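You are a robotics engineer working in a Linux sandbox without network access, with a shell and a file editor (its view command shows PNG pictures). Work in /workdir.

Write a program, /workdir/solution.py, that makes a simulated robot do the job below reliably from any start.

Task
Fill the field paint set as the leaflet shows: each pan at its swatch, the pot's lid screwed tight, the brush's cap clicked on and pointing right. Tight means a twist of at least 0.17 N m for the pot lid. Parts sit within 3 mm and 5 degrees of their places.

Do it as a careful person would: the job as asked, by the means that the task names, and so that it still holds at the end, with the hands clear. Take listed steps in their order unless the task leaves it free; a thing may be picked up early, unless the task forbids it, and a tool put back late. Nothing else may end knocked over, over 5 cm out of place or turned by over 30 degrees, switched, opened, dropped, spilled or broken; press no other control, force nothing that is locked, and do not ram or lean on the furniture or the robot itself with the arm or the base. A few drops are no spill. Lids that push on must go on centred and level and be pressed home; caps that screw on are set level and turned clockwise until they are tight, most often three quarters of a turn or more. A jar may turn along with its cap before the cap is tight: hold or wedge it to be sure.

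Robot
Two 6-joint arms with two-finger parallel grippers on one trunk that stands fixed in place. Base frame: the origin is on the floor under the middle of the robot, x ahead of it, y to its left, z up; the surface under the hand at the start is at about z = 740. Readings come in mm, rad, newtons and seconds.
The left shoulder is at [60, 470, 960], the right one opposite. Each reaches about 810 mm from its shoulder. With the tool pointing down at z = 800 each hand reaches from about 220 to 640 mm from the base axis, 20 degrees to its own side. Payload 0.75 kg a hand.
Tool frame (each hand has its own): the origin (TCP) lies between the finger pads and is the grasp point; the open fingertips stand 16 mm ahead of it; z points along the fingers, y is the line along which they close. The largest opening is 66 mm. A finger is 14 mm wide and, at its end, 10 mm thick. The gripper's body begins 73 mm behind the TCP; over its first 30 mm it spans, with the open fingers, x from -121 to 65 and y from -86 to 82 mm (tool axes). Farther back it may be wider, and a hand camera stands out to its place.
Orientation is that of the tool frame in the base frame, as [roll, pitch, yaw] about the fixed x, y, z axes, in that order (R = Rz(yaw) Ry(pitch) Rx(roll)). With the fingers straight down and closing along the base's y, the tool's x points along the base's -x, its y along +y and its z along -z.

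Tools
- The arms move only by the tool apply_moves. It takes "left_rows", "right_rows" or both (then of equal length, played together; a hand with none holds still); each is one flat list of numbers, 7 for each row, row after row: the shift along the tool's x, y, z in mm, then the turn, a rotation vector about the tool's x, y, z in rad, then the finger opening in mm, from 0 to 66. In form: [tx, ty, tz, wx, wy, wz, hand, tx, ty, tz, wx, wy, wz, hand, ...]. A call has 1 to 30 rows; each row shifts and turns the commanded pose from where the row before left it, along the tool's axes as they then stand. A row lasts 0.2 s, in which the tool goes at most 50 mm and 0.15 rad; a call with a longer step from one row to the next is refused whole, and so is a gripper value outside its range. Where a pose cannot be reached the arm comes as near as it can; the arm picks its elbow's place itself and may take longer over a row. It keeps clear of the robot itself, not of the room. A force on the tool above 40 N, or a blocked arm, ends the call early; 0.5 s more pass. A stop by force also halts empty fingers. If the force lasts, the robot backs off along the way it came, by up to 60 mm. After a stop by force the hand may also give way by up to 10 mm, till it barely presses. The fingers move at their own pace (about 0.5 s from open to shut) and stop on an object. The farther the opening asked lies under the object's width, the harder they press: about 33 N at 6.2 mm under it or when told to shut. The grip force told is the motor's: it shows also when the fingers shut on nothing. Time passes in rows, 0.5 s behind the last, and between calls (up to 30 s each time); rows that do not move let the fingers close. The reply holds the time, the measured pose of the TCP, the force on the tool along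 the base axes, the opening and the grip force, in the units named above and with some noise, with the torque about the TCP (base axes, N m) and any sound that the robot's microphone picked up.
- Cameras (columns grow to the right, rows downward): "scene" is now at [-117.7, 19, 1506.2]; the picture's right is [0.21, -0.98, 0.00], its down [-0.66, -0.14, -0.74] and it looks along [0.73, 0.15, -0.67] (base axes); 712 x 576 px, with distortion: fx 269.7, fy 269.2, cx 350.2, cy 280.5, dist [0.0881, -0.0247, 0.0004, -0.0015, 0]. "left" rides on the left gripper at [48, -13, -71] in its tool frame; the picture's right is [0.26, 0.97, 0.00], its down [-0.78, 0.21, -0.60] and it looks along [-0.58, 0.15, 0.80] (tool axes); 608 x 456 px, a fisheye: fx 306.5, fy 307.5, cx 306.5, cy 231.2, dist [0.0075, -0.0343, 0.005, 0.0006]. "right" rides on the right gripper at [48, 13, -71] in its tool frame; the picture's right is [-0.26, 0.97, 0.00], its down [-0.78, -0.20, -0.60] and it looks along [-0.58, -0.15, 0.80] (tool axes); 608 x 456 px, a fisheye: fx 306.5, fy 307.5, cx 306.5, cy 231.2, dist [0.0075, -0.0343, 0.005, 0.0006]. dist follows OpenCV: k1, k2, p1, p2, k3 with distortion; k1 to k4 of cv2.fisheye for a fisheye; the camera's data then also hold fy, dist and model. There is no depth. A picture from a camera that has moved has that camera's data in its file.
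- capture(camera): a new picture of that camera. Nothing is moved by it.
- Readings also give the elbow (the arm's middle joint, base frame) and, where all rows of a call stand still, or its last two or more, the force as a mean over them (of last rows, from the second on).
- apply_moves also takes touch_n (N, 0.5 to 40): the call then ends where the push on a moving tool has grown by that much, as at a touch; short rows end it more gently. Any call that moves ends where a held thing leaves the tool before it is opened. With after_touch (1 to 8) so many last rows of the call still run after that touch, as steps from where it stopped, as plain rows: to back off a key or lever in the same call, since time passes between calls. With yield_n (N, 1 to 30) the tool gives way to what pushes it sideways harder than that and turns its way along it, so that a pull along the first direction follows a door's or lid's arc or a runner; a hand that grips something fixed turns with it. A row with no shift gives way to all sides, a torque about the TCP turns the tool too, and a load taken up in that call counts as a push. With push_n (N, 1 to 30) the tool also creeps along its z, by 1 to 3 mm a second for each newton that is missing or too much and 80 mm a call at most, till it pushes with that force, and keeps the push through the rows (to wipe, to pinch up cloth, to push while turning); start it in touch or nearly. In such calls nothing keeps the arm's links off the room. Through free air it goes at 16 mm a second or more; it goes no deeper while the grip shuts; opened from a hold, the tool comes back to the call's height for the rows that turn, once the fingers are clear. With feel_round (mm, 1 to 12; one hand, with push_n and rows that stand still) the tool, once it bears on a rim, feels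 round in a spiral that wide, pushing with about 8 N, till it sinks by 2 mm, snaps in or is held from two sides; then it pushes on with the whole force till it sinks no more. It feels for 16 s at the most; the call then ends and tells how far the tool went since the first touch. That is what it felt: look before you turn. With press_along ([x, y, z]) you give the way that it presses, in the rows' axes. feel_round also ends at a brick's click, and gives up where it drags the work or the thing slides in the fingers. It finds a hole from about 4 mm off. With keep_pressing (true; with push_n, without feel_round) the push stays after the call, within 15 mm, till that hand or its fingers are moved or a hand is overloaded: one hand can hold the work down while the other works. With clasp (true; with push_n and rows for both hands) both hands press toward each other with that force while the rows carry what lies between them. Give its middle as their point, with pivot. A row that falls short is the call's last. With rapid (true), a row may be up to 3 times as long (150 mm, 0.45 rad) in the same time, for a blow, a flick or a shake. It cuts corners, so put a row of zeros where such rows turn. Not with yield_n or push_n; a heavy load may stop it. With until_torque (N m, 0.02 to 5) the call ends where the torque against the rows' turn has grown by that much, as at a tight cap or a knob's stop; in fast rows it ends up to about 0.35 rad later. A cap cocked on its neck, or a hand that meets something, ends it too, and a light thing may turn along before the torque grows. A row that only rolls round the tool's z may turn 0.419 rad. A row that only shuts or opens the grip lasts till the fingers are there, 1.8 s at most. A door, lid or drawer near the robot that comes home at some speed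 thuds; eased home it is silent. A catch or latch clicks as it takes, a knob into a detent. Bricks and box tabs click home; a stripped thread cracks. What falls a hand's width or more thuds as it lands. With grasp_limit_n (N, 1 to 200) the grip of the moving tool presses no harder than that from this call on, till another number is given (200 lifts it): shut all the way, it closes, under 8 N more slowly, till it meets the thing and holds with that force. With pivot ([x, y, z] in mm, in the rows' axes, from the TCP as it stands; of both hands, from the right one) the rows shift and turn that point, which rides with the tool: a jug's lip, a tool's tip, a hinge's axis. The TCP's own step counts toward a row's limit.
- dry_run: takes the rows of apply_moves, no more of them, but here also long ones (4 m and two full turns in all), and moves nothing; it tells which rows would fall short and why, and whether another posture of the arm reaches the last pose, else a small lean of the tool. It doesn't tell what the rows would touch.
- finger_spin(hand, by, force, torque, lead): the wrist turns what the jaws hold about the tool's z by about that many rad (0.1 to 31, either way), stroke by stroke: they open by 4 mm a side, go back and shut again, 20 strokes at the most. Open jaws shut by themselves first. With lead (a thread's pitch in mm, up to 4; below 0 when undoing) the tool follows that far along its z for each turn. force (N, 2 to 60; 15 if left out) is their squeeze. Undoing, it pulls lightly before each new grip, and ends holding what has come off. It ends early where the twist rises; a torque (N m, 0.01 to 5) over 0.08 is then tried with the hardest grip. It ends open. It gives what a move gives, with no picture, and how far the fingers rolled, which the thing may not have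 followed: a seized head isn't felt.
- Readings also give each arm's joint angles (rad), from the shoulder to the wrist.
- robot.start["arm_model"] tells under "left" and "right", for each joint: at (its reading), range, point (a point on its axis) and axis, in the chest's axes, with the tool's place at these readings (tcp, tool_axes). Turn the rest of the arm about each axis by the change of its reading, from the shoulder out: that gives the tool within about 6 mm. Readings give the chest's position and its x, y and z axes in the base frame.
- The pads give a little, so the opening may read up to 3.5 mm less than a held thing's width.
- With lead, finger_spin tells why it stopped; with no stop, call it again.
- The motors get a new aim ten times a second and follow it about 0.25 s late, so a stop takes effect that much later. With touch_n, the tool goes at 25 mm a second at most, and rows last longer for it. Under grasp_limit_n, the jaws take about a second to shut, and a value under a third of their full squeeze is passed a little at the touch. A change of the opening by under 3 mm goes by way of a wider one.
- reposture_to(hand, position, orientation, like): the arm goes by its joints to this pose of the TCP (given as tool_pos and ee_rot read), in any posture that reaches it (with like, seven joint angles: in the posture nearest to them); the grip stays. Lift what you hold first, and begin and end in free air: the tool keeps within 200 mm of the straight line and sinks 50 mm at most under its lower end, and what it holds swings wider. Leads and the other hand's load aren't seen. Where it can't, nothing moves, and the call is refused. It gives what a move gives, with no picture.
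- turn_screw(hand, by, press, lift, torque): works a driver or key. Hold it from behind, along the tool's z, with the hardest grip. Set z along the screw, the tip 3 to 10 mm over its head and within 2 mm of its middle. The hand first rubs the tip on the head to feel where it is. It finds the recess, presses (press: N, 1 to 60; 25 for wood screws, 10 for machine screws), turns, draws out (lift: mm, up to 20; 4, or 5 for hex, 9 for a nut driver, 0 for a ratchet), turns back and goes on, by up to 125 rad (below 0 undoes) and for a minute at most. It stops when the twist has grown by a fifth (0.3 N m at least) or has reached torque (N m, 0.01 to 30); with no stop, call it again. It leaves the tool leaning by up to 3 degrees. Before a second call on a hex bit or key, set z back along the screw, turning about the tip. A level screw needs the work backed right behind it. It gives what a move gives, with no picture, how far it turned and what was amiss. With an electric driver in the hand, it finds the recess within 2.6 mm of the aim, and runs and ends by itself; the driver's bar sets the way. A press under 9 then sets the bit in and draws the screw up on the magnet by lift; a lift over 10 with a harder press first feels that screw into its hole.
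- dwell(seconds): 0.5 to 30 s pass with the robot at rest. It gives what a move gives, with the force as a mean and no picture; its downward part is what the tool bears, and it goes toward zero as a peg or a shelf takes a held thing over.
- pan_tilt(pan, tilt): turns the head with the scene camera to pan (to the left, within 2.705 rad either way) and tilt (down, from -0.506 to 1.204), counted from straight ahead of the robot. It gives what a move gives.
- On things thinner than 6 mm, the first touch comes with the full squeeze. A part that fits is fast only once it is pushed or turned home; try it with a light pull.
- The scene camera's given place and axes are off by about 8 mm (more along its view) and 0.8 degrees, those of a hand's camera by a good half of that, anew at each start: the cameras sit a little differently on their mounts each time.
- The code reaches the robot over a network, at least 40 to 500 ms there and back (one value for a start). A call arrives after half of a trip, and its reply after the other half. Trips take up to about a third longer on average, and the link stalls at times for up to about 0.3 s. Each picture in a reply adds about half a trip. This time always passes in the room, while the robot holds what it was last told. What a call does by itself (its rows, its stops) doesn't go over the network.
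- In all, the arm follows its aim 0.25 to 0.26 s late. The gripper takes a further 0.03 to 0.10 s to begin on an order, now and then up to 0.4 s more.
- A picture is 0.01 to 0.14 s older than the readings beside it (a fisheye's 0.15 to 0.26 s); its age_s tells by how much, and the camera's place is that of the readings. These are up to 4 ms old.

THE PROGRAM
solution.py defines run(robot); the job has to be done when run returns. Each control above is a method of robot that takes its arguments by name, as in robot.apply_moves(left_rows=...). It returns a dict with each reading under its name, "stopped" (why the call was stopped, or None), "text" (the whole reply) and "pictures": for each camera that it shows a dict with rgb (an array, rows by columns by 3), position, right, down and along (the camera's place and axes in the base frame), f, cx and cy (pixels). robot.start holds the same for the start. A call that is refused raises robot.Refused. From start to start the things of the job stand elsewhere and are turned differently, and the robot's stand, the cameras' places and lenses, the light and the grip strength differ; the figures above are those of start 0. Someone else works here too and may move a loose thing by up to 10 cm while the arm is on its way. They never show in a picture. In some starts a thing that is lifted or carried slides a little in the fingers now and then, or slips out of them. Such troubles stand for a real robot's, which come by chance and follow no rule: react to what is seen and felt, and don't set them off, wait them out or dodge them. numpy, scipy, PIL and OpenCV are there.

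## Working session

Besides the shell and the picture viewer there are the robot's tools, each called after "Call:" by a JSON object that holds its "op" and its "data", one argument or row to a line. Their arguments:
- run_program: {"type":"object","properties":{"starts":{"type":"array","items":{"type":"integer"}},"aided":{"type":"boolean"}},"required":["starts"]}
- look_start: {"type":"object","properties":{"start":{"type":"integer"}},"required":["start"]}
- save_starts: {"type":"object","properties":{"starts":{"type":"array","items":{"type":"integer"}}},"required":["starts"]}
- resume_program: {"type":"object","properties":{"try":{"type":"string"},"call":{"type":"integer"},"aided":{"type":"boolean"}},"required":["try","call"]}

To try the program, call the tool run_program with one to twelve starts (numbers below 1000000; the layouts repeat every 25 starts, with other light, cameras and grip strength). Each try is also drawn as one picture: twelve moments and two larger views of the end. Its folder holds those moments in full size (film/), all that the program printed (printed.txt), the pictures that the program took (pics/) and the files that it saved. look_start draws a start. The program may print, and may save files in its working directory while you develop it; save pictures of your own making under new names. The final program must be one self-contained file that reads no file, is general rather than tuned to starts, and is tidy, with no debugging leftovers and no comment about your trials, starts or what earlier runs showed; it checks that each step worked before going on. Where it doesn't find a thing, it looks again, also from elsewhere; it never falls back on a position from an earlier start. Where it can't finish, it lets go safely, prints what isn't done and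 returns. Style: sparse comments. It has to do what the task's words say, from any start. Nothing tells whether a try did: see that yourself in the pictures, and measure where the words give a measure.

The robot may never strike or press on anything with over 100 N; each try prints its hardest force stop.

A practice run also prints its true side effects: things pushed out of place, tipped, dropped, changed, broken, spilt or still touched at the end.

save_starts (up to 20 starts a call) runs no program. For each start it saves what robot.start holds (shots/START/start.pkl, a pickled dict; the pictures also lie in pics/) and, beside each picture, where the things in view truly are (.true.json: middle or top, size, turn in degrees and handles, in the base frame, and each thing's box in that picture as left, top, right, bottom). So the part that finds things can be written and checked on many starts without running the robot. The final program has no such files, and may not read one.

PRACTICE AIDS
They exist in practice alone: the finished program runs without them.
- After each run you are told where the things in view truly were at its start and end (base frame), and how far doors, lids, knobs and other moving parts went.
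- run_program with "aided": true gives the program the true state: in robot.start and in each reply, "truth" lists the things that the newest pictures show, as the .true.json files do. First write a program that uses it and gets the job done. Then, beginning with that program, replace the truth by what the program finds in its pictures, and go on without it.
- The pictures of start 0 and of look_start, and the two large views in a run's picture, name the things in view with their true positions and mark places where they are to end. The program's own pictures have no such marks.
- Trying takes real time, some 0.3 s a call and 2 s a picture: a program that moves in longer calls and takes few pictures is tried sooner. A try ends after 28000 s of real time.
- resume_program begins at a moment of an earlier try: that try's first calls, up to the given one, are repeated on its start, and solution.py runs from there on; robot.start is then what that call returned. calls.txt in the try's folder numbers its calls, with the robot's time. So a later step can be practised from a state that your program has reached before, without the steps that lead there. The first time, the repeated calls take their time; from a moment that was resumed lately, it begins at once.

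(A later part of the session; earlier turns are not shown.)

```bash
cd /workdir/dev; cat src/f_scene.py; cat hooks.py; cat x10.py; cat build.py
```

```text
# ---------------------------------------------------------------- what stands where, and what is in reach

PLAY = 9.0
HOVER = 40.0
HOPELESS = 90.0
FINGER_POINTS = np.array([(-5 - 0.35 * back + across * (10 + 0.56 * back), side * (0.08 * back + out * (2 + 0.34 * back)), -back)
                          for back, side, across, out in product((0, 4, 9, 15, 22, 30, 40, 52, 66), (1, -1), (0, 0.5, 1), (0, 1))])
FINGER_SIDES = np.array([(0, side / 2, 0) for _, side, _ in product(range(9), (1, -1), range(6))])
BODY_POINTS = np.vstack([grid_of(x=(-30, 22), y=np.linspace(-86, 86, 7), z=(-86, -120)),
                         grid_of(x=(42, 65), y=(-26, 0, 26), z=(-85, -105)),
                         grid_of(x=(-126, -95, -65), y=(-28, 28), z=(-109, -155))])[:, :3]


def hand_points(hands, openings):
    """Points all over the hand, for each of its poses and openings."""
    jaws = FINGER_POINTS + FINGER_SIDES * np.broadcast_to(openings, len(hands))[:, None, None]
    points = np.concatenate([jaws, np.broadcast_to(BODY_POINTS, (len(hands), *BODY_POINTS.shape))], 1)
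    return points @ hands[:, :3, :3].transpose(0, 2, 1) + hands[:, None, :3, 3]


def gaps(points, box):
    """How far points lie outside a box or an upright cylinder."""
    pose, size, is_round = box
    local = np.abs(carry(inv(pose), points))
    out = local - size / 2
    if is_round:
        out = np.stack([norm(local[..., :2], axis=-1) - size[0] / 2, out[..., 2]], -1)
    return norm(np.maximum(out, 0), axis=-1) + np.minimum(out.max(-1), 0)


class Scene:
    """What is known of the table, and the choice of grips and places that follows from it."""

    def __init__(self, arms):
        self.arms = arms
        self.pans = [Pan(colour) for colour in HUES]
        self.eraser, self.plate, self.pot, self.lid, self.brush, self.cap = Eraser(), Plate(), Pot(), Lid(), Brush(), Cap()
        self.things = self.pans + [self.eraser, self.plate, self.pot, self.lid, self.brush, self.cap]
        self.base = self.mat = None
        self.fixtures = []

    def standing(self, *ignored):
        return [thing for thing in self.things if thing.pose is not None and thing.held is None and thing not in ignored]

    def boxes(self, *ignored):
        base = [] if self.base is None else [(raised(self.base, -9), BASE_SIZE, False)]
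        return base + self.fixtures + [thing.box for thing in self.standing(*ignored)]

    def covered(self, thing, pose):
        """Whether a pose for the eraser lies in the plate, whose wells look like it."""
        return thing is self.eraser and self.plate in self.standing() and gaps(pose[:3, 3], self.plate.box) < 4

    def shut_pot(self):
        """From here on pot and lid are one thing."""
        shut = ShutPot()
        shut.pose, shut.last_seen, shut.placed = self.lid.pose @ inv(shut.top), self.lid.last_seen, True
        at = self.things.index(self.pot)
        self.things[at:at + 2] = [shut]
        self.pot = shut

    def move_base(self, pose):
        for thing in self.standing():
            if thing.placed:
                thing.pose = pose @ inv(self.base) @ thing.pose
        self.base = pose

    def note_furniture(self):
        """The mat lies at least under what stands level on it, the rods' rests under them, the leaflet behind it all."""
        level = [thing for thing in self.standing(self.plate, self.eraser) if thing.box[0][2, 3] - thing.size[2] / 2 > MAT_Z - 4]
        points = np.vstack([carry(self.base, corners(BASE_SIZE))] + [carry(thing.pose, thing.solid) for thing in level])
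        self.mat = cv2.convexHull(points[:, :2].astype(np.float32))
        foot = max([points[:, 0].max()] + [carry(thing.pose, thing.solid)[:, 0].max() - 15 for thing in self.standing()]) + 35
        leaflet = frame((foot, self.base[1, 3], TABLE_Z), turn((0, 12 * DEG, 0))) @ frame((50, 0, 160))
        self.fixtures.append((leaflet, np.array([100, 560, 320]), False))
        for rod, places in ((self.brush, (-26, 26)), (self.cap, (-21, 21))):
            if rod.pose is not None:
                self.fixtures += [(rod.pose @ frame((x, 0, -7)), np.array([6, 23, 14]), False) for x in places]

    def clearances(self, points, ignored=(), floor=MAT_Z):
        """For each set of points, its distance from each obstacle."""
        return np.stack([points[..., 2].min(-1) - floor] + [gaps(points, box).min(-1) for box in self.boxes(*ignored)], -1)

    def effort(self, arm, hands, openings, ignored=(), floor=MAT_Z):
        """A cost for each of these poses: it grows as the arm nears its limits or the hand nears things."""
        cost = np.full(len(hands), np.inf)
        stretch = np.maximum(arm.chain.stretch(hands), arm.chain.stretch(frame(UP * HOVER) @ hands))
        near = np.flatnonzero(stretch < arm.chain.reach - 10)
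        if len(near):
            q = arm.postures(hands[near])
            points = hand_points(hands[near], np.broadcast_to(openings, len(hands))[near])
            clear = self.clearances(points, ignored, floor)
            cost[near] = ((np.maximum(0, stretch[near] - arm.chain.reach + 45) / 15) ** 2 + (q[:, 5] / 2.2) ** 4
                          + (np.maximum(0, 0.7 - q[:, 4]) / 0.2) ** 2 + (slant(hands[near]) / 0.4) ** 2
                          + (10 * np.exp(-clear / 1.8) + 30 * np.maximum(0, -clear)).sum(-1))
        return np.nan_to_num(cost, nan=np.inf, posinf=np.inf)

    def taking(self, arm, thing, pose, grips):
        floor = min(MAT_Z, carry(pose, thing.solid)[:, 2].min()) - 2
        return self.effort(arm, pose @ grips, thing.spans(grips) + PLAY, [thing], floor) + (thing.skew(grips) / 0.12) ** 2

    def seating(self, arm, thing, grips, from_here=False):
        """For each grip, the least cost of putting the thing in its place, and that place's turn and way."""
        choices = list(product(thing.turns, thing.ways(self)))
        hands = np.array([self.base @ thing.arrival(way) @ spin @ grips for spin, way in choices])
        openings = np.tile(thing.widths(grips) + thing.let_go, len(choices))
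        hands = hands.reshape(-1, 4, 4)
        costs = self.effort(arm, hands, openings, thing.meets(self))
        if from_here:
            costs += 2 * arm.detour(np.vstack([self.base @ thing.waiting(way) @ spin @ grips for spin, way in choices]))
        costs = costs.reshape(len(choices), -1) + thing.awkwardness(grips)
        return costs.min(0), [choices[i] for i in costs.argmin(0)]

    def spare_places(self, thing):
        """Free spots on the mat."""
        low, high = self.mat.min((0, 1)), self.mat.max((0, 1))
        spots = grid_of(x=np.arange(low[0], high[0], 24), y=np.arange(low[1], high[1], 24), z=[MAT_Z + thing.size[2] / 2])[:, :3]
        radius = norm(thing.solid[:, :2], axis=1).max()
        inside = np.array([cv2.pointPolygonTest(self.mat, spot[:2], True) for spot in spots]) > min(radius, 20) - 5
        free = self.clearances(spots[:, None], [thing], 0).min(-1) > min(radius, 48) + 7
        return spots[inside & free]

    def stopover(self, thing, first, grips, costs, second):
        """The best place for one arm to set a thing down and another to take it from: cost, first grip and place."""
        others = thing.grips()
        seat = self.seating(second, thing, others)[0]
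        others, seat = others[np.argsort(seat)[:14]], np.sort(seat)[:14]
        spots = self.spare_places(thing)
        far = sum(np.maximum(0, norm((spots - arm.chain.shoulder)[:, :2], axis=1) - 500) ** 2 for arm in (first, second))
        best = np.inf, None, None
        for spot in spots[np.argsort(far + norm(spots - self.base[:3, 3], axis=1))[:5]]:
            for yaw in np.arange(0, thing.period or 0.1, np.pi / 8):
                rest = flat(*spot, yaw)
                if self.clearances(carry(rest, thing.hull)[None], [thing], 0).min() < 6:
                    continue
                onward = (self.taking(second, thing, rest, others) + seat).min()
                if onward + costs.min() < best[0]:
                    there = self.taking(first, thing, rest, np.vstack(thing.turns[:, None] @ grips)).reshape(-1, len(grips))
                    cost = there.min(0) + costs
                    if cost.min() + onward < best[0]:
                        best = cost.min() + onward, grips[cost.argmin()], rest @ thing.turns[there[:, cost.argmin()].argmin()]
        return best

    def plan(self, thing):
        """The arm and grip to take a thing with, and where to set it down first if one move will not do."""
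        grips = thing.grips()
        take = {arm: self.taking(arm, thing, thing.pose, grips) + arm.detour(raised(thing.pose, HOVER) @ grips) for arm in self.arms}
        seat = {arm: self.seating(arm, thing, grips)[0] for arm in self.arms}
        best = min(((costs.min(), arm, grips[costs.argmin()], None) for arm in self.arms for costs in [take[arm] + seat[arm]]),
                   key=lambda option: option[0])
        for first, second in product(self.arms, repeat=2):
            bother = 7 + 2 * (first is not second)
            if take[first].min() + seat[second].min() + bother < min(best[0], HOPELESS):
                few = np.argsort(take[first])[:14]
                cost, grip, rest = self.stopover(thing, first, grips[few], take[first][few], second)
                if cost + bother < best[0]:
                    best = cost + bother, first, grip, rest
        if best[0] > HOPELESS:
            raise Trouble(f'no way was found to bring the {thing.name} to its place')
        return best
import pickle as _pickle, time as _time, traceback as _traceback
np.set_printoptions(precision=2, suppress=True, linewidth=200)
LOG = {'calls': [], 'notes': []}
_t0 = _time.time()
_out = None


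def say(*a):
    global _out
    if _out is None:
        _out = open('log.txt', 'w')
    print('%3d %4.0fs' % (len(LOG['calls']), _time.time() - _t0), *[('%.2f' % v if isinstance(v, float) else v) for v in a], file=_out, flush=True)


class Spy:
    def __init__(self, robot):
        self.robot, self.start, self.Refused = robot, robot.start, robot.Refused
        LOG['start'] = self.light(robot.start)

    @staticmethod
    def light(r):
        r = dict(r)
        r['pictures'] = {k: {a: b for a, b in p.items() if a != 'rgb'} for k, p in (r.get('pictures') or {}).items()}
        return r

    def __getattr__(self, name):
        def call(**kw):
            t = _time.time()
            try:
                r = getattr(self.robot, name)(**kw)
            except self.Refused as e:
                say('REFUSED', name, e)
                raise
            LOG['calls'].append((name, kw, self.light(r), _time.time() - t))
            if r.get('stopped'):
                say('STOPPED', name, r['stopped'])
            return r
        return call


def note(kind, **kw):
    LOG['notes'].append((len(LOG['calls']), kind, kw))


def _arm_note(self, kind, **kw):
    note(kind, side=self.side, q=self.q.copy(), way=self.way.copy(), command=self.command.copy(), offset=self.offset.copy(), force=self.force, **kw)


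Arm.note = _arm_note
_look = Arm.look


def _logged_look(self):
    v = _look(self)
    v.call = len(LOG['calls'])
    note('view', side=self.side, q=self.q.copy(), width=self.width, offset=self.offset.copy(), mount=self.mount.copy())
    return v


Arm.look = _logged_look


def logged(f):
    def run(robot):
        try:
            f(Spy(robot))
        except Exception:
            say(_traceback.format_exc())
            print(_traceback.format_exc()[-600:])
        finally:
            say('end')
            _pickle.dump(LOG, open('log.pkl', 'wb'))
    return run


def restore(robot, name, call):
    """Rebuilds the job as it was at a call of an earlier try."""
    import glob
    log = _pickle.load(open(glob.glob(f'/workdir/runs/{name}*')[0] + '/log.pkl', 'rb'))
    now, robot.start = robot.start, log['start']
    LOG['start'] = log['start']
    job = Job(robot)
    for arm in job.arms:
        view = [kw for n, k, kw in log['notes'] if k == 'view' and kw['side'] == arm.side and n <= call][-1]
        go = [kw for n, k, kw in log['notes'] if k == 'go' and kw['side'] == arm.side and n <= call][-1]
        arm.offset = [kw for n, k, kw in log['notes'] if k == 'go' and kw['side'] == arm.side][-1]['offset']
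        arm.mount = [kw for n, k, kw in log['notes'] if k == 'view' and kw['side'] == arm.side][-1]['mount']
        arm.command, arm.way, arm.doubt = go['command'], go['way'], 0.35
        arm.opening = [c[1][arm.side + '_rows'][-1] for c in log['calls'][:call] if arm.side + '_rows' in c[1]][-1]
        arm.read(now)
    states = [kw for n, k, kw in log['notes'] if k == 'scene' and n <= call]
    if states:
        state = states[-1]
        job.scene.base, job.scene.mat, job.scene.fixtures = state['base'], state['mat'], state['fixtures']
        if 'lid' not in state['things']:
            job.scene.lid.pose = np.eye(4)
            job.scene.shut_pot()
        for thing in job.scene.things:
            thing.__dict__.update(state['things'][thing.name])
        for arm, load in zip(job.arms, state['loads']):
            arm.load = next((t for t in job.scene.things if t.name == load), None)
    return job


def _snapshot(job):
    s = job.scene
    note('scene', base=s.base, mat=s.mat, fixtures=list(s.fixtures), loads=[a.load and a.load.name for a in job.arms],
         things={t.name: {k: getattr(t, k) for k in ('pose', 'held', 'last_seen', 'placed', 'fast', 'seen_from', 'turned', 'mouth_seen') if hasattr(t, k)} for t in s.things})


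_move = Job.move


def _logged_move(self, *a, **k):
    _snapshot(self)
    return _move(self, *a, **k)


Job.move = _logged_move
def extra(self,arm):
    for torque in (0.1,0.17,0.24):
        if not self.twist(arm,2,0.1,torque): break
Job.extra=extra
_seek=Job.seek
def seek(self,thing,n=[0]):
    n[0]+=1
    if n[0]>2: raise RuntimeError('too many seeks')
    _seek(self,thing)
Job.seek=seek
_rec=Job.recover
def recover(self,n=[0]):
    n[0]+=1
    if n[0]>3: raise RuntimeError('too many troubles')
    _rec(self)
Job.recover=recover
@logged
def run(robot):
    job=Job(robot);job.set_up();s=job.scene
    for name in ('pot','lid','pot','brush','cap'):
        t=getattr(s,name);say('==',t.name);ok=job.place(t);say('==',t.name,ok)
        if not ok: break
        if name=='lid': s.shut_pot()
    for a in job.arms: job.park(a)
import sys,glob,re
src=''.join(open(f).read() for f in sorted(glob.glob('/workdir/dev/src/*.py')))
open('/workdir/dev/core.py','w').write(src)
if len(sys.argv)>1 and sys.argv[1]=='final':
    open('/workdir/solution.py','w').write(''.join(l for l in src.splitlines(True) if not l.rstrip().endswith('#dev')))
elif len(sys.argv)>1:
    open('/workdir/solution.py','w').write(src+'\n\n'+open('/workdir/dev/hooks.py').read()+'\n\n'+open(sys.argv[1]).read())
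```

```bash
cd /workdir/dev; cat src/a_geometry.py src/c_arm.py
```

```text
"""Fills the field paint set: pans, eraser, mixing plate, pot and lid, brush and cap.

Lengths are in mm and poses are 4x4 matrices in the robot's base frame. A hand's pose is that
of its fingertips, and a thing's pose is that of its middle.
"""
from functools import cached_property
from itertools import chain, product

import cv2
import numpy as np
from scipy.optimize import least_squares
from scipy.spatial.transform import Rotation

DEG = np.pi / 180
UP = np.array([0.0, 0.0, 1.0])
TABLE_Z, MAT_Z, BASE_Z = 740.0, 751.0, 769.0
FIELD = (190.0, 700.0), (-480.0, 520.0)


def say(*a): pass  #dev
def note(*a, **k): pass  #dev
class Trouble(Exception):
    """A step did not go as meant."""


# ---------------------------------------------------------------- geometry

def turn(vector):
    return Rotation.from_rotvec(vector).as_matrix()


def rotvec(matrix):
    return Rotation.from_matrix(matrix[..., :3, :3]).as_rotvec()


def frame(position=(0, 0, 0), rotation=np.eye(3)):
    pose = np.eye(4)
    pose[:3, :3], pose[:3, 3] = rotation, position
    return pose


def flat(x, y, z, yaw=0.0):
    return frame((x, y, z), turn(UP * yaw))


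def shifted(pose, shift):
    return frame(pose[:3, 3] + shift, pose[:3, :3])


def raised(pose, height):
    return shifted(pose, UP * height)


def carry(pose, points):
    return np.asarray(points, float) @ pose[:3, :3].T + pose[:3, 3]


def yaw_of(pose):
    return np.arctan2(pose[1, 0] - pose[0, 1], pose[0, 0] + pose[1, 1])


def tilt_of(pose):
    return np.arccos(np.clip(pose[2, 2], -1, 1))


def slant(hands):
    """How far fingers point from straight down."""
    return np.arccos(np.clip(-hands[..., 2, 2], -1, 1))


def wrap(angle, period=2 * np.pi):
    return (angle + period / 2) % period - period / 2


def unit(vector):
    return vector / (np.linalg.norm(vector, axis=-1, keepdims=True) + 1e-12)


def apart(a, b):
    return np.linalg.norm(a[:2, 3] - b[:2, 3])


def alike(a, b, distance, angle):
    return norm(a[:3, 3] - b[:3, 3]) < distance and norm(rotvec(inv(a) @ b)) < angle


def pointing(heading, lean=0.0, roll=0.0):
    """Fingers down with the camera looking toward heading; a lean swings the tips that way."""
    return Rotation.from_euler('xyz', [roll, -lean, heading]).as_matrix() @ np.diag([-1.0, 1, -1])


def corners(size):
    return np.array(list(product((-0.5, 0.5), repeat=3))) * size


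inv = np.linalg.inv
norm = np.linalg.norm


# ---------------------------------------------------------------- arms

TIP = frame((2.7, 0, 16.5))
OPEN = 66.0
FINGER = [np.array([(-5, 0, 0), (5, 0, 0), (-5, 2, 0), (5, 2, 0),
                    (-19, 3, -40), (13.5, 3, -40), (-19, 18, -40), (13.5, 18, -40)], float),
          np.array([(-18, 3, -38), (13, 3, -38), (-18, 24, -38), (14, 24, -38), (18, 30, -46),
                    (-30, 6, -85), (22, 6, -85), (-30, 45, -85), (22, 45, -85)], float)]
SIGHT = np.array([-np.sin(18 * DEG), 0, np.cos(18 * DEG)])
JOINTS = [0, 1, 3, 4, 5, 6]
WRIST_TURN = 2.8


def fingers(width):
    """The fingers as convex solids in the hand's frame."""
    return [(part + (0, width / 2, 0)) * (1, side, 1) for side in (1, -1) for part in FINGER]


def finger_edges(width):
    y, edges = width / 2 + 0.14, []
    outline = np.array([(11.25, y + 14.07, -30), (4.92, y + 1.89, 0), (4.92, y, 0), (-4.92, y, 0), (-18.84, y + 3.72, -40)])
    for side in (1, -1):
        for i in (0, 2, 3):
            edges.append(line(*(outline[i:i + 2] * (1, side, 1)), BRIGHTER * side, step=2.0, trim=1.2))
    return np.vstack(edges)


class Chain:
    """An arm's kinematics, for many postures at once."""

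    def __init__(self, model, chest):
        self.rest = np.array(model['at'])[JOINTS]
        self.range = np.array(model['range'])[JOINTS]
        self.points = np.array(model['point'])[JOINTS] + chest
        self.axes = unit(np.array(model['axis'])[JOINTS])
        self.end = frame(np.array(model['tcp']) + chest, turn(rotvec(np.array(model['tool_axes']).T))) @ TIP
        self.shoulder, self.clockwise = self.points[1], np.sign(self.axes[5] @ self.end[:3, 2])
        self.wrist = carry(inv(self.end), self.points[4])
        self.reach = norm(self.points[2] - self.points[1]) + norm(self.points[4] - self.points[2])

    def forward(self, q):
        q = np.atleast_2d(q)
        pose = np.tile(np.eye(4), (len(q), 1, 1))
        axes, points = [], []
        for i, (axis, point) in enumerate(zip(self.axes, self.points)):
            axes.append(pose[:, :3, :3] @ axis)
            points.append(pose[:, :3, :3] @ point + pose[:, :3, 3])
            cross, angle = np.cross(np.eye(3), axis), (q[:, i] - self.rest[i])[:, None, None]
            step = np.tile(np.eye(4), (len(q), 1, 1))
            step[:, :3, :3] += np.sin(angle) * cross + (1 - np.cos(angle)) * (cross @ cross)
            step[:, :3, 3] = point - step[:, :3, :3] @ point
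            pose = pose @ step
        pose = pose @ self.end
        axes, points = np.stack(axes, 1), np.stack(points, 1)
        jacobian = np.concatenate([np.cross(axes, pose[:, None, :3, 3] - points), axes], 2)
        return pose, jacobian.transpose(0, 2, 1)

    def pose(self, q):
        return self.forward(q)[0].reshape(np.shape(q)[:-1] + (4, 4))

    def solve(self, poses, seed):
        """Joint angles for the poses, and by how much each is missed."""
        goal = np.reshape(poses, (-1, 4, 4))
        q = np.broadcast_to(seed, (len(goal), 6)).copy()
        weight = np.array([1, 1, 1, 200, 200, 200.0])
        for _ in range(40):
            pose, jacobian = self.forward(q)
            miss = np.c_[goal[:, :3, 3] - pose[:, :3, 3], rotvec(goal[:, :3, :3] @ pose[:, :3, :3].transpose(0, 2, 1))] * weight
            if np.abs(miss).max() < 0.003:
                break
            slope = (jacobian * weight[:, None]).transpose(0, 2, 1)
            step = np.linalg.solve(slope @ slope.transpose(0, 2, 1) + 4 * np.eye(6), slope @ miss[..., None])[..., 0]
            q += step / np.maximum(1, np.abs(step).max(1, keepdims=True) / 0.3)
        return q.reshape(np.shape(poses)[:-2] + (6,)), np.abs(miss).max(1)

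    def stretch(self, poses):
        wrist = poses[..., :3, :3] @ self.wrist + poses[..., :3, 3]
        return norm(wrist - self.shoulder, axis=-1)


class Arm:
    """Moves a hand to true poses, allowing for the joints' offsets and friction."""

    def __init__(self, robot, side):
        self.robot, self.side = robot, side
        self.chain = Chain(robot.start['arm_model'][side], np.array(robot.start['chest position']).round())
        self.offset = np.zeros(6)
        self.way = np.zeros(6)
        self.opening, self.load = OPEN, None
        self.read(robot.start)
        self.outward = np.sign(self.chain.shoulder[1])
        self.home = frame((300, 420 * self.outward, 930), pointing(0))
        self.command, self.doubt = self.chain.pose(self.q + self.lag(self.q, self.way)), 1.0
        self.stated_mount = self.mount = inv(self.chain.pose(self.q)) @ self.stated(robot.start['pictures'][side])

    @staticmethod
    def stated(picture):
        axes = np.array([picture['right'], picture['down'], picture['along']]).T
        return frame(picture['position'], turn(rotvec(axes)))

    def read(self, reply):
        def get(name):
            return np.array(reply[f'{self.side}_{name}'], float)
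        tool = frame(get('tool_pos'), Rotation.from_euler('xyz', get('ee_rot')).as_matrix())
        self.q = self.chain.solve(tool @ TIP, get('joint angles')[JOINTS])[0]
        self.width = float(get('gripper_width'))
        self.force = np.array(reply.get(f'{self.side}_mean force', get('ft_force')), float)
        self.moment = get('moment')
        self.stopped, self.text = reply['stopped'], reply['text']
        self.reply = reply  #dev

    @property
    def pose(self):
        return self.chain.pose(self.q + self.offset)

    @property
    def holding(self):
        return self.width > self.opening + 2

    def lag(self, q, way):
        """How far each joint's command leads the joint while it moves the given way."""
        pose, jacobian = (value[0] for value in self.chain.forward(q))
        load = -(jacobian[2, 1] - 130 * np.cross(jacobian[3:, 1], pose[:3, 2])[2]) / 500
        sag = np.array([0, 2.4 - 29.1 * load, -4.5, 0, -1.3, 0])
        return (sag + np.array([2.2, 10 + 10.4 * load, 6, 2.5, 4, 3.3]) * way) * 1e-3

    def postures(self, poses):
        """True joint angles for the poses, with NaN where one is out of comfortable reach."""
        poses = np.reshape(poses, (-1, 4, 4))
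        q = np.full((len(poses), 6), np.nan)
        near = self.chain.stretch(poses) < self.chain.reach - 7
        if near.any():
            q[near], miss = self.chain.solve(poses[near], self.chain.rest)
            q[:, 5] = wrap(q[:, 5])
            read = q[near] - self.offset
            inside = (read > self.chain.range[:, 0] + 0.08) & (read < self.chain.range[:, 1] - 0.08)
            fine = (miss < 0.1) & inside.all(1) & (np.abs(read[:, 3]) < 1.7) & (read[:, 4] > 0.3) & (read[:, 2] > 0.12)
            q[np.flatnonzero(near)[~fine]] = np.nan
        return q

    def reaches(self, *poses):
        return not np.isnan(self.postures(np.array(poses))).any()

    def detour(self, poses):
        """A small cost for the way from here to each pose."""
        pose = self.pose
        way = norm(poses[:, :3, 3] - pose[:3, 3], axis=1) + 150 * norm(rotvec(inv(pose) @ poses), axis=1)
        return 2.5 * way / (way + 30) + way / 1000

    def path(self, q, goal, pace):
        """Joint angles from q to a pose: the wrist goes straight and the fingertips rise evenly."""
        start = self.chain.pose(q)
        end = self.chain.solve(goal, q)[0] if alike(start, goal, 45, 0.2) else self.postures(goal)[0]
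        if np.isnan(end).any():
            raise Trouble(f'the {self.side} hand cannot reach {goal[:3, 3].round()}')
        rows = max(norm(goal[:3, 3] - start[:3, 3]) / pace, norm(rotvec(inv(start) @ goal)) / 0.14, abs(end - q)[5] / 0.16)
        ramp = min(3, int(2 * rows))
        speeds = np.r_[np.linspace(0, 1, ramp // 2 + 2)[1:-1], np.ones(max(1, int(rows))), np.linspace(1, 0, ramp + 2)[1:-1] ** 1.5]
        share = (np.cumsum(speeds) / speeds.sum())[:, None]
        seeds = q + share * (end - q)
        poses = self.chain.pose(seeds)
        wrists = [carry(pose, self.chain.wrist) for pose in (start, goal)]
        poses[:, :3, 3] = wrists[0] + share * (wrists[1] - wrists[0]) - poses[:, :3, :3] @ self.chain.wrist
        poses[:, 2, 3] = start[2, 3] + share[:, 0] * (goal[2, 3] - start[2, 3])
        return self.chain.solve(poses, seeds)[0]

    def rows_to(self, command):
        step = inv(self.command @ inv(TIP)) @ command @ inv(TIP)
        count = int(max(norm(step[:3, 3]) / 49, norm(rotvec(step)) / 0.148)) + 1
        spin = rotvec(step) / count
        self.command = command
        return [[*(turn(-i * spin) @ step[:3, 3] / count), *spin, self.opening] for i in range(count)]

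    def go(self, *steps, pace=36.0, last=None, rest=1, touching=False, **options):
        """Goes through poses; a number among them is a new opening of the fingers."""
        rows, q = [], self.q + self.offset
        first, start = self.q, self.pose  #dev
        for i, step in enumerate(steps):
            if np.isscalar(step):
                self.opening = float(np.clip(step, 0, OPEN))
                rows.append([0.0] * 6 + [self.opening])
                continue
            for ahead in self.path(q, step, last if last and i == len(steps) - 1 else pace):
                self.way = np.clip(self.way + (ahead - q) / 1e-3, -1, 1)
                q = ahead
                rows += self.rows_to(self.chain.pose(q - self.offset + self.lag(q, self.way)))
        self.play(rows + [[0.0] * 6 + [self.opening]] * rest, **options)
        self.note('go', aim=q - self.offset, first=first, n=len(rows), options=options, touching=touching)  #dev
        if not (touching or self.stopped or np.isscalar(steps[-1])):
            self.learn_miss(self.chain.pose(q - self.offset))
        return self.stopped

    def learn_miss(self, aim):
        """Takes part of a free move's miss as an error in the believed command."""
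        pose = self.chain.pose(self.q)
        self.command = frame(self.command[:3, 3] + self.doubt * (pose[:3, 3] - aim[:3, 3]),
                             turn(self.doubt * rotvec(pose @ inv(aim))) @ self.command[:3, :3])
        self.doubt = max(0.35, self.doubt / 1.7)

    def play(self, rows, **options):
        for i in range(0, len(rows), 30):
            self.read(self.robot.apply_moves(**{f'{self.side}_rows': np.ravel(rows[i:i + 30]).tolist()}, **options))
            if self.stopped or 'push_n' in options:
                self.command, self.way, self.doubt = self.chain.pose(self.q), np.zeros(6), 1.0
            if self.stopped:
                break

    def roll(self, angle, step, rest=1, **options):
        """Turns the hand about the fingers' axis, clockwise as seen from behind it."""
        count = int(abs(angle) / step) + 1
        self.command = self.command @ inv(TIP) @ flat(0, 0, 0, angle) @ TIP
        self.play([[0, 0, 0, 0, 0, angle / count, self.opening]] * count + [[0.0] * 6 + [self.opening]] * rest, **options)

    def wound_back(self, pose):
        """The pose, rolled about the fingers' axis as far anticlockwise as the wrist allows."""
        q = self.chain.solve(pose, self.chain.rest)[0]
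        q[5] = self.offset[5] - WRIST_TURN * self.chain.clockwise
        return self.chain.pose(q)

    def room_to_roll(self, poses):
        return WRIST_TURN - self.chain.clockwise * (self.postures(poses) - self.offset)[:, 5]

    def facing(self, point, distance, rotation):
        return frame(point - rotation @ (self.mount[:3, 3] * (1, 0, 1) + distance * SIGHT), rotation)

    def viewpoint(self, point, distance, swing=0.0, lean=0.0, roll=0.0):
        """A pose in reach, as near to the one asked as may be, that has the point in clear view; or None."""
        out = point - self.chain.shoulder
        heading = np.arctan2(out[1], out[0])
        for more, share in product(np.arange(0, 56, 4) * DEG, (1, 0.6, 0.3)):
            pose = self.facing(point, distance, pointing(heading + swing * share, lean + more, roll))
            if self.chain.stretch(pose) < self.chain.reach - 20 and self.reaches(pose):
                return pose
        return None

    def look(self):
        for _ in range(3):
            picture = self.robot.capture(camera=self.side)['pictures'][self.side]
            if norm((self.chain.pose(self.q) @ self.stated_mount)[:3, 3] - picture['position']) < 5:
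                break
            self.read(self.robot.dwell(seconds=0.5))
        return self.view(picture, self.q, self.width)

    def view(self, picture, q, width):
        hand = self.chain.pose(q + self.offset)
        view = View(picture, hand @ self.mount)
        view.arm, view.picture, view.q, view.width, view.hand = self, picture, q, width, hand
        view.free = view.without([carry(hand, part) for part in fingers(width)], 3)
        return view

    def find_fingers(self, views):
        """Finds where the camera sits from the open fingers' outline, which all these views share."""
        view = View(views[0].picture, self.stated_mount)
        view.image = np.minimum(np.max([v.image for v in views], 0), 170)
        edges = finger_edges(views[0].width)
        moves = grid_of(x=np.arange(-12, 12.1, 1), y=np.arange(-12, 12.1, 1), z=np.arange(-14, 14.1, 2))
        start = frame(moves[sweep(view, edges, np.eye(4), moves, blur=2.5, cap=30).argmax(), :3])
        fit = Fit(view, lambda eye: edges, np.eye(4), (5, 5, 7, 0.004, 0.004, 0.004), (9, 6, 4, 2, 2), start=start, faint=10)
        if fit.share < 0.6:
            raise Trouble(f'the {self.side} fingers were not made out')
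        self.mount = inv(fit.pose) @ self.stated_mount
        return fit
```

```bash
cd /workdir/dev; cat src/b_view.py src/d_base.py; cat sub.py; cat ../runs/022_start0/log.txt
```

```text
# ---------------------------------------------------------------- pictures and edge fitting

ANY, BRIGHTER, DARKER = np.zeros(3), np.full(3, 1 / 3), np.full(3, -1 / 3)


class View:
    """A hand camera's fisheye picture with the camera's pose."""

    def __init__(self, picture, pose):
        self.image = picture['rgb'].astype(np.float32)
        self.focal = np.array([picture['f'], picture['fy']])
        self.centre = np.array([picture['cx'], picture['cy']])
        self.dist = np.r_[picture['dist'][::-1], 1]
        self.pose = pose
        lit = np.zeros(self.image.shape[:2], np.uint8)
        cv2.fillConvexPoly(lit, cv2.convexHull(cv2.findNonZero((self.image.max(2) > 25).astype(np.uint8))), 1)
        self.free = self.lit = cv2.erode(lit, np.ones((9, 9)), borderValue=0)

    @property
    def eye(self):
        return self.pose[:3, 3]

    @cached_property
    def brightness(self):
        return np.percentile(self.image.max(2)[self.free > 0], 80) / 255

    @cached_property
    def paints(self):
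        return paint_masks(self.image)

    def project(self, points):
        local = (np.asarray(points, float) - self.eye) @ self.pose[:3, :3]
        radius = np.hypot(local[..., 0], local[..., 1]) + 1e-9
        angle = np.minimum(np.arctan2(radius, local[..., 2]), 1.5)
        scale = angle * np.polyval(self.dist, angle ** 2) / radius
        return local[..., :2] * scale[..., None] * self.focal + self.centre

    def rays(self, pixels):
        plane = (np.asarray(pixels, float) - self.centre) / self.focal
        angle = radius = norm(plane, axis=-1, keepdims=True)
        for _ in range(8):
            angle = radius / np.polyval(self.dist, angle ** 2)
        return np.concatenate([unit(plane) * np.sin(angle), np.cos(angle)], -1) @ self.pose[:3, :3].T

    def on_level(self, pixels, z):
        rays = self.rays(pixels)
        return self.eye + rays * (z - self.eye[2]) / np.minimum(rays[..., 2:], -0.02)

    def covers(self, points):
        """Whether points lie in the working field and are seen from near and from above."""
        points = np.atleast_2d(points)
        back = self.eye - points
        within = np.all([(points[..., i] > low) & (points[..., i] < high) for i, (low, high) in enumerate(FIELD)], 0)
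        return (within & (norm(back, axis=-1) < 310) & (unit(back)[..., 2] > 0.5)
                & (sample(self.lit, self.project(points), cv2.INTER_NEAREST) > 0))

    def shows(self, points):
        """Whether a thing at each of these points would be in clear view."""
        around = points[:, None] + ring(0, 0, 0, 32, count=8)[:, :3]
        return (self.covers(points) & (norm(points - self.eye, axis=1) < 280)
                & (sample(self.free, self.project(around), cv2.INTER_NEAREST) > 0).all(1))

    def without(self, solids, margin=2):
        """The mask of free pixels less the outlines of these convex solids."""
        free = self.free.copy()
        for points in solids:
            between = (points[:, None] + points[None]).reshape(-1, 3) / 2
            hull = cv2.convexHull(self.project(between).round().astype(np.int32))
            cv2.fillConvexPoly(free, hull, 0)
            cv2.polylines(free, [hull], True, 0, 2 * margin + 1)
        return free


def sample(image, pixels, mode=cv2.INTER_LINEAR):
    grid = np.asarray(pixels, np.float32)
    values = cv2.remap(image, grid.reshape(len(grid), -1, 2), None, mode)
    return values.reshape(grid.shape[:-1] + image.shape[2:])


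def line(a, b, change=ANY, step=3.0, trim=1.5):
    """Edge points: place, direction, and the change of colour from the edge's left to its right."""
    a, b = np.array(a, float), np.array(b, float)
    length, way = norm(b - a), unit(b - a)
    along = np.linspace(trim, length - trim, max(2, round(length / step)))
    return np.c_[a + along[:, None] * way, np.tile(np.r_[way, change], (len(along), 1))]


def rectangle(x, y, z, width, length, change=ANY, step=3.0, trim=1.5):
    ends = [(x + a * width / 2, y + b * length / 2, z) for a, b in ((-1, -1), (1, -1), (1, 1), (-1, 1))]
    return np.vstack([line(ends[i - 1], ends[i], change, step, trim) for i in range(4)])


def ring(x, y, z, radius, change=ANY, count=48):
    angle = np.arange(count) * 2 * np.pi / count
    cos, sin, zero = np.cos(angle), np.sin(angle), np.zeros(count)
    return np.c_[x + radius * cos, y + radius * sin, z + zero, -sin, cos, zero, np.tile(change, (count, 1))]


def outline(points, eye, rounding=0.0, change=ANY, step=2.0):
    """Edge points round a convex solid as seen from eye, with the solid on their left."""
    rays = points - eye
    ahead = unit(rays.mean(0))
    across = unit(np.cross(ahead, (0.6, 0.8, 0.01)))
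    plane = rays @ np.c_[across, np.cross(across, ahead)] / (rays @ ahead)[:, None]
    ends = points[cv2.convexHull(plane.astype(np.float32), returnPoints=False)[:, 0]]
    sides = np.roll(ends, -1, 0) - ends
    starts = np.r_[0, np.cumsum(norm(sides, axis=1))]
    along = np.arange(step / 2, starts[-1], step)
    side = np.searchsorted(starts, along) - 1
    way = unit(sides[side])
    place = ends[side] + way * (along - starts[side])[:, None]
    return np.c_[place + rounding * unit(np.cross(way, eye - place)), way, np.tile(change, (len(way), 1))]


def drum(*levels, axis=2):
    """Points of a round solid with these (height, radius) pairs."""
    return np.roll(np.vstack([ring(0, 0, z, radius, count=36)[:, :3] for z, radius in levels]), axis - 2, 1)


def edge_pixels(view, edges, pose):
    pixels = view.project(carry(pose, edges[:, :3]))
    along = unit(view.project(carry(pose, edges[:, :3] + edges[:, 3:6])) - pixels)
    return pixels, along, along[:, ::-1] * [-1, 1]


def response(steps, change):
    signed = (steps * change).sum(-1)
    return np.where(change.any(-1), signed, norm(steps, axis=-1) / np.sqrt(3))


def find_edges(view, edges, pose, reach):
    """Where the picture shows each edge point, looking up to reach pixels across it."""
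    pixels, along, across = edge_pixels(view, edges, pose)
    offsets = np.arange(-reach - 1.25, reach + 1.3, 0.5)
    grid = pixels[:, None] + across[:, None] * offsets[:, None]
    profile = sum(sample(view.image, grid + along[:, None] * side) for side in (-1.5, 0, 1.5)) / 3
    steps = response(profile[:, 3:] - profile[:, :-3], edges[:, None, 6:])
    offsets = offsets[1:-4] + 0.75
    before, here, after = steps[:, :-2], steps[:, 1:-1], steps[:, 2:]
    peaks = here * ((here >= before) & (here > after))
    best = (np.minimum(peaks, 30 + peaks / 4) * np.exp(-(offsets / (reach + 1)) ** 2)).argmax(1)
    pick = np.arange(len(edges)), best
    bend = np.minimum(before[pick] - 2 * here[pick] + after[pick], -1e-6)
    offset = offsets[best] + 0.25 * np.clip((before[pick] - after[pick]) / bend, -1, 1)
    return pixels + across * offset[:, None], across, peaks[pick]


def pose_jacobian(view, points, pose):
    """Pixels moved for a shift along, and a turn about, each of the pose's own axes."""
    pixels = view.project(carry(pose, points))
    moves = [np.tile(axis, (len(points), 1)) for axis in np.eye(3)] + [np.cross(axis, points) for axis in np.eye(3)]
    return np.stack([(view.project(carry(pose, points + move * 1e-3)) - pixels) * 1e3 for move in moves], -1)


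class Fit:
    """The pose at which a model's edges lie best on a picture, held to a prior by spread."""

    def __init__(self, view, model, prior, spread, reaches, free=None, start=None, faint=4.0):
        free = view.free if free is None else free
        stiffness = np.diag(0.7 / np.square(spread))
        self.pose = prior if start is None else start
        self.seen = self.share = self.support = self.quality = 0.0
        for reach in reaches:
            edges = model(carry(inv(self.pose), view.eye))
            seen = sample(free, view.project(carry(self.pose, edges[:, :3])), cv2.INTER_NEAREST) > 0
            edges = edges[seen]
            if len(edges) < 6:
                return
            found, across, strength = find_edges(view, edges, self.pose, reach)
            trust = np.clip(strength / faint - 0.7, 0, 1)
            slope = np.einsum('ni,nij->nj', across, pose_jacobian(view, edges[:, :3], self.pose))
            for scale in (reach / 2, reach / 3, reach / 5, reach / 6):
                miss = ((found - view.project(carry(self.pose, edges[:, :3]))) * across).sum(1)
                weight = trust / (1 + (miss / (scale + 0.2)) ** 2)
                back = inv(self.pose) @ prior
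                normal = slope.T @ (slope * weight[:, None]) + stiffness
                step = np.linalg.solve(normal, slope.T @ (weight * miss) + stiffness @ np.r_[back[:3, 3], rotvec(back)])
                self.pose = self.pose @ frame(step[:3], turn(step[3:]))
        good = (np.abs(miss) < 0.9) & (strength > faint)
        self.seen, self.share, self.support = seen.mean(), good.mean(), good.sum()
        self.quality = np.mean(trust / (1 + (miss / 0.7) ** 2))
        self.edges, self.good, self.miss, self.found = edges, good, miss, found  #dev


def sweep(view, edges, pose, moves, free=None, blur=1.5, cap=12.0):
    """Scores small moves of a pose (rows of shift and turn) by the picture's slopes on the edges."""
    free = view.free if free is None else free
    smooth = cv2.GaussianBlur(view.image, (0, 0), blur)
    slopes = [cv2.Sobel(smooth, -1, *order, scale=blur / 4) * free[..., None] for order in ((1, 0), (0, 1))]
    pixels, _, across = edge_pixels(view, edges, pose)
    grid = pixels[:, None] + np.einsum('nij,mj->nmi', pose_jacobian(view, edges[:, :3], pose), moves)
    steps = sum(sample(slopes[i], grid) * across[:, i, None, None] for i in (0, 1))
    return np.clip(response(steps, edges[:, None, 6:]), 0, cap).mean(0)


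def grid_of(**spans):
    """All moves made of the given values of x, y, z and yaw."""
    axes = [spans.get(name, [0]) for name in ('x', 'y', 'z', 'roll', 'pitch', 'yaw')]
    return np.stack(np.meshgrid(*axes), -1).reshape(-1, 6).astype(float)


# ---------------------------------------------------------------- the paint set's base

# Hues of the swatches from left to right; the base's x runs to the right, its z starts at its top.
HUES = {'yellow': 55, 'orange': 31, 'red': 2, 'pink': 328, 'purple': 268,
        'blue': 225, 'teal': 177, 'green': 108, 'brown': 18}
SWATCHES = np.array([((i - 4) * 23.0, 68.2, 0) for i in range(9)])
GROOVE_Y, GROOVE_END, GROOVE_WIDTH = -71.0, -18.0, 13.3
BASE_SIZE = np.array([226.0, 170.0, 18.0])
HOLLOWS = {f'{name} pan': (x, 34.0, 19.8, 30.8) for name, x in zip(HUES, SWATCHES[:, 0])}
HOLLOWS.update({'mixing plate': (-58.0, -28.0, 86.2, 49.3), 'eraser': (17.0, -28.0, 25.2, 37.2), 'pot': (76.0, -28.0, 43.2, 43.2)})
DEPTH = 5.0
STRIP_EDGES = rectangle(0, 68.2, 0, 212, 24, DARKER, step=4)
OUTER_EDGES = rectangle(0, 0, 0, *BASE_SIZE[:2], BRIGHTER, step=5)
HOLLOW_EDGES = np.vstack([ring(x, y, 0, w / 2, BRIGHTER, 36) if name == 'pot' else rectangle(x, y, 0, w, l, BRIGHTER, step=4)
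                          for name, (x, y, w, l) in HOLLOWS.items()]
                         + [rectangle(47.5, GROOVE_Y, 0, 131, GROOVE_WIDTH, BRIGHTER, step=5)])
HOLLOW_EDGES = HOLLOW_EDGES[HOLLOW_EDGES[:, 0] < 112]


def on_base(base, pose):
    return (np.abs(carry(inv(base), pose[:3, 3])[:2]) < BASE_SIZE[:2] / 2).all()


def base_edges(eye):
    facing = (np.cross(OUTER_EDGES[:, 3:6], UP) * (eye - OUTER_EDGES[:, :3])).sum(1) > 0
    return np.vstack([STRIP_EDGES, HOLLOW_EDGES, OUTER_EDGES[~facing]])


def paint_masks(image):
    """For each paint, the pixels that may be of its colour."""
    hue, saturation, value = cv2.split(cv2.cvtColor(image / 255, cv2.COLOR_RGB2HSV))
    off = {name: np.abs(wrap(hue - centre, 360)) for name, centre in HUES.items()}
    bright = value / np.percentile(value, 75)
    masks = {name: (off[name] < 22) & (saturation > 0.3) & (bright > 0.25) for name in HUES}
    masks['yellow'] = (off['yellow'] < 11) & (saturation > 0.5) & (bright > 0.6)
    masks['orange'] = (off['orange'] < 14) & (saturation > 0.6) & (bright > 0.75)
    masks['red'] = (off['red'] < 10) & (saturation > 0.6) & (bright > 0.55)
    masks['pink'] &= np.abs(wrap(hue - 322, 360)) < 24
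    masks['brown'] = (off['brown'] < 13) & (saturation > 0.5) & (bright < 0.8) & (bright > 0.15)
    return masks


def blobs(mask, least):
    count, labels, stats, centres = cv2.connectedComponentsWithStats(mask.astype(np.uint8), connectivity=4)
    return ((centres[i], labels == i) for i in range(1, count) if stats[i, 4] >= least)


def swatch_rows(view):
    """Colours that stand in a row as the swatches do: the base's rough pose, their order and pixels."""
    marks = [(i, centre) for i, name in enumerate(list(HUES)[:8]) for centre, _ in blobs(view.paints[name] & (view.free > 0), 14)]
    if len(marks) < 3:
        return []
    order, pixels = np.array([mark[0] for mark in marks]), np.array([mark[1] for mark in marks])
    places = view.on_level(pixels, BASE_Z)[:, :2]
    rows, best = [], []
    for a, b in zip(*np.nonzero(order[None] > order[:, None] + 1)):
        step = (places[b] - places[a]) / (order[b] - order[a])
        if 18 < norm(step) < 29:
            miss = norm(places - places[a] - np.outer(order - order[a], step), axis=1)
            pose = flat(*(places[a] + (4 - order[a]) * step), BASE_Z, np.arctan2(step[1], step[0])) @ frame(-SWATCHES[4])
            rows.append((np.maximum(0, 5 - miss).sum(), miss < 4, pose))
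    for _, member, pose in sorted(rows, key=lambda row: -row[0]):
        if member.sum() >= 3 and all(apart(pose, other[0]) > 20 for other in best):
            best.append((pose, order[member], pixels[member]))
    return best[:2]


def hidden(view, pose, filling, margin):
    return view.without([carry(pose @ thing.seat, thing.solid) for thing in filling], margin)


def base_from_swatches(view, rough, order, pixels, filling):
    """Fits the swatches, then the edges ever farther from them."""
    def misses(x):
        moved = rough @ frame(x[:3], turn(x[3:]))
        return np.r_[(view.project(carry(moved, SWATCHES[order])) - pixels).ravel(), x[:3] / 20, x[3:] / 0.03]

    x = least_squares(misses, np.zeros(6), loss='soft_l1').x
    pose = prior = rough @ frame(x[:3], turn(x[3:]))
    spread = (10, 10, 10, 0.04, 0.04, 0.05)
    free = hidden(view, pose, filling, 4)
    pose = Fit(view, lambda eye: STRIP_EDGES, prior, spread, (8, 5), free).pose
    for radius in (45, 60, 80, 110, 150):
        def nearby(eye):
            edges = base_edges(eye)
            return edges[norm(edges[:, None, :3] - SWATCHES[order], axis=2).min(1) < radius]
        pose = Fit(view, nearby, prior, spread, (5, 3), free, pose).pose
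    return pose


def swatches_agree(view, pose, free):
    pixels = view.project(carry(pose, SWATCHES[:8]))
    seen = sample(free, pixels, cv2.INTER_NEAREST) > 0
    hue = cv2.cvtColor(sample(view.image, pixels)[None] / 255, cv2.COLOR_RGB2HSV)[0, :, 0]
    right = np.abs(wrap(hue - list(HUES.values())[:8], 360)) < 25
    return right[seen].sum() >= 0.6 * seen.sum()


def filled_edges(view, pose, filling):
    """The base's edges that the things in it leave in view, and the marks on those things."""
    parts = [(base_edges(carry(inv(pose), view.eye)), filling)]
    parts += [(thing.marks + np.r_[thing.seat[:3, 3], np.zeros(6)], [other for other in filling if other.size[2] > 20])
              for thing in filling if len(thing.marks)]
    return np.vstack([edges[sample(hidden(view, pose, things, 2), view.project(carry(pose, edges[:, :3])), cv2.INTER_NEAREST) > 0]
                      for edges, things in parts])


def fit_base(view, guess, filling, span):
    """The pose of the base, with these things in it, within span of a guess, or None."""
    edges = filled_edges(view, guess, filling)
    if len(edges) < 60:
        return None
    steps = np.linspace(-span, span, 13)
    moves = grid_of(x=steps, y=steps, yaw=steps[::2] / 200)
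    move = moves[sweep(view, edges, guess, moves).argmax()]
    start = guess @ frame(move[:3], turn(move[3:]))
    edges = filled_edges(view, start, filling)
    if len(edges) < 60:
        return None
    fit = Fit(view, lambda eye: edges, start, (10, 10, 1, 0.004, 0.004, 0.05), (4, 4, 3, 2, 2))
    view.last_base = fit  #dev
    if fit.support > 60 and fit.share > 0.6 and swatches_agree(view, fit.pose, hidden(view, fit.pose, filling, 2)):
        return fit
    return None


def find_base(view, guess=None, filling=()):
    fit = None if guess is None else fit_base(view, guess, filling, 6.0)
    if fit is None or fit.share < 0.75:
        fits = [fit_base(view, base_from_swatches(view, *row, filling), filling, 1.0) for row in swatch_rows(view)]
        fit = max(filter(None, fits + [fit]), key=lambda f: f.support, default=None)
    return fit


def calibrate(arms, sightings):
    """Sets joint offsets and camera turns so that the base is seen level, at its height and at rest."""
    owner = np.array([arms.index(arm) for arm, _, _ in sightings])
    joints, seen = (np.array([sighting[i] for sighting in sightings]) for i in (1, 2))
    turned = [rotvec(arm.mount @ inv(arm.stated_mount)) for arm in arms]

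    def misses(x):
        poses = np.empty_like(seen)
        for i, (arm, part) in enumerate(zip(arms, x.reshape(2, 9))):
            if (owner == i).any():
                mount = frame(rotation=turn(part[6:] - turned[i])) @ arm.mount
                poses[owner == i] = arm.chain.pose(joints[owner == i] + part[:6]) @ mount @ seen[owner == i]
        yaws = np.arctan2(poses[:, 1, 0], poses[:, 0, 0])
        prior = x.reshape(2, 9) / (0.015, 0.05, 0.05, 0.05, 0.05, 0.05, 0.007, 0.007, 0.007)
        return np.r_[poses[:, :2, 2].ravel() / 0.004, (poses[:, 2, 3] - BASE_Z) / 0.7,
                     np.diff(poses[:, :2, 3], axis=0).ravel(), wrap(np.diff(yaws)) / 0.005, prior.ravel()]

    x = np.ravel([np.r_[arm.offset, spin] for arm, spin in zip(arms, turned)])
    for loss in ('soft_l1', 'cauchy'):
        x = least_squares(misses, x, loss=loss, f_scale=2.0, x_scale=0.01, max_nfev=15).x
    say('residual', np.abs(misses(x)).max())  #dev
    for arm, part, spin in zip(arms, x.reshape(2, 9), turned):
        arm.offset, arm.mount = part[:6], frame(rotation=turn(part[6:] - spin)) @ arm.mount
def sub(path, old, new):
    s=open(path).read(); assert s.count(old)==1,(path,old,s.count(old)); open(path,'w').write(s.replace(old,new))
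A,B,C,D,E,F,G=['/workdir/dev/src/'+n+'.py' for n in ('a_geometry','b_view','c_arm','d_base','e_things','f_scene','g_job')]
  1  467s     base [389.21  82.67 769.44] -93.52 0.17 0.88 301
  1  467s   sits cap [14.41 -0.87  1.67] [0.01 1.51 3.77] 0.18 1.00 1
  1  467s False
  5  480s     hold [-96.47 -71.48  -0.73] [-5.8  3.7 22.6] base [392.0, 79.0, 760.0] y-94 t0
  7  493s     base [390.3   82.45 769.19] -93.61 0.17 0.83 243
  7  494s   sits cap [18.47 -0.89  2.22] [0.03 4.21 4.78] 0.19 1.00 7
  7  494s Traceback (most recent call last):
  File "solution.py", line 2000, in run
    f(Spy(robot))
    ~^^^^^^^^^^^^
  File "solution.py", line 2060, in run
    job.click_on()
    ~~~~~~~~~~~~^^
  File "solution.py", line 1845, in click_on
    raise Trouble('the cap was not seen in the groove')
<run_path>.Trouble: the cap was not seen in the groove

  7  494s end
```

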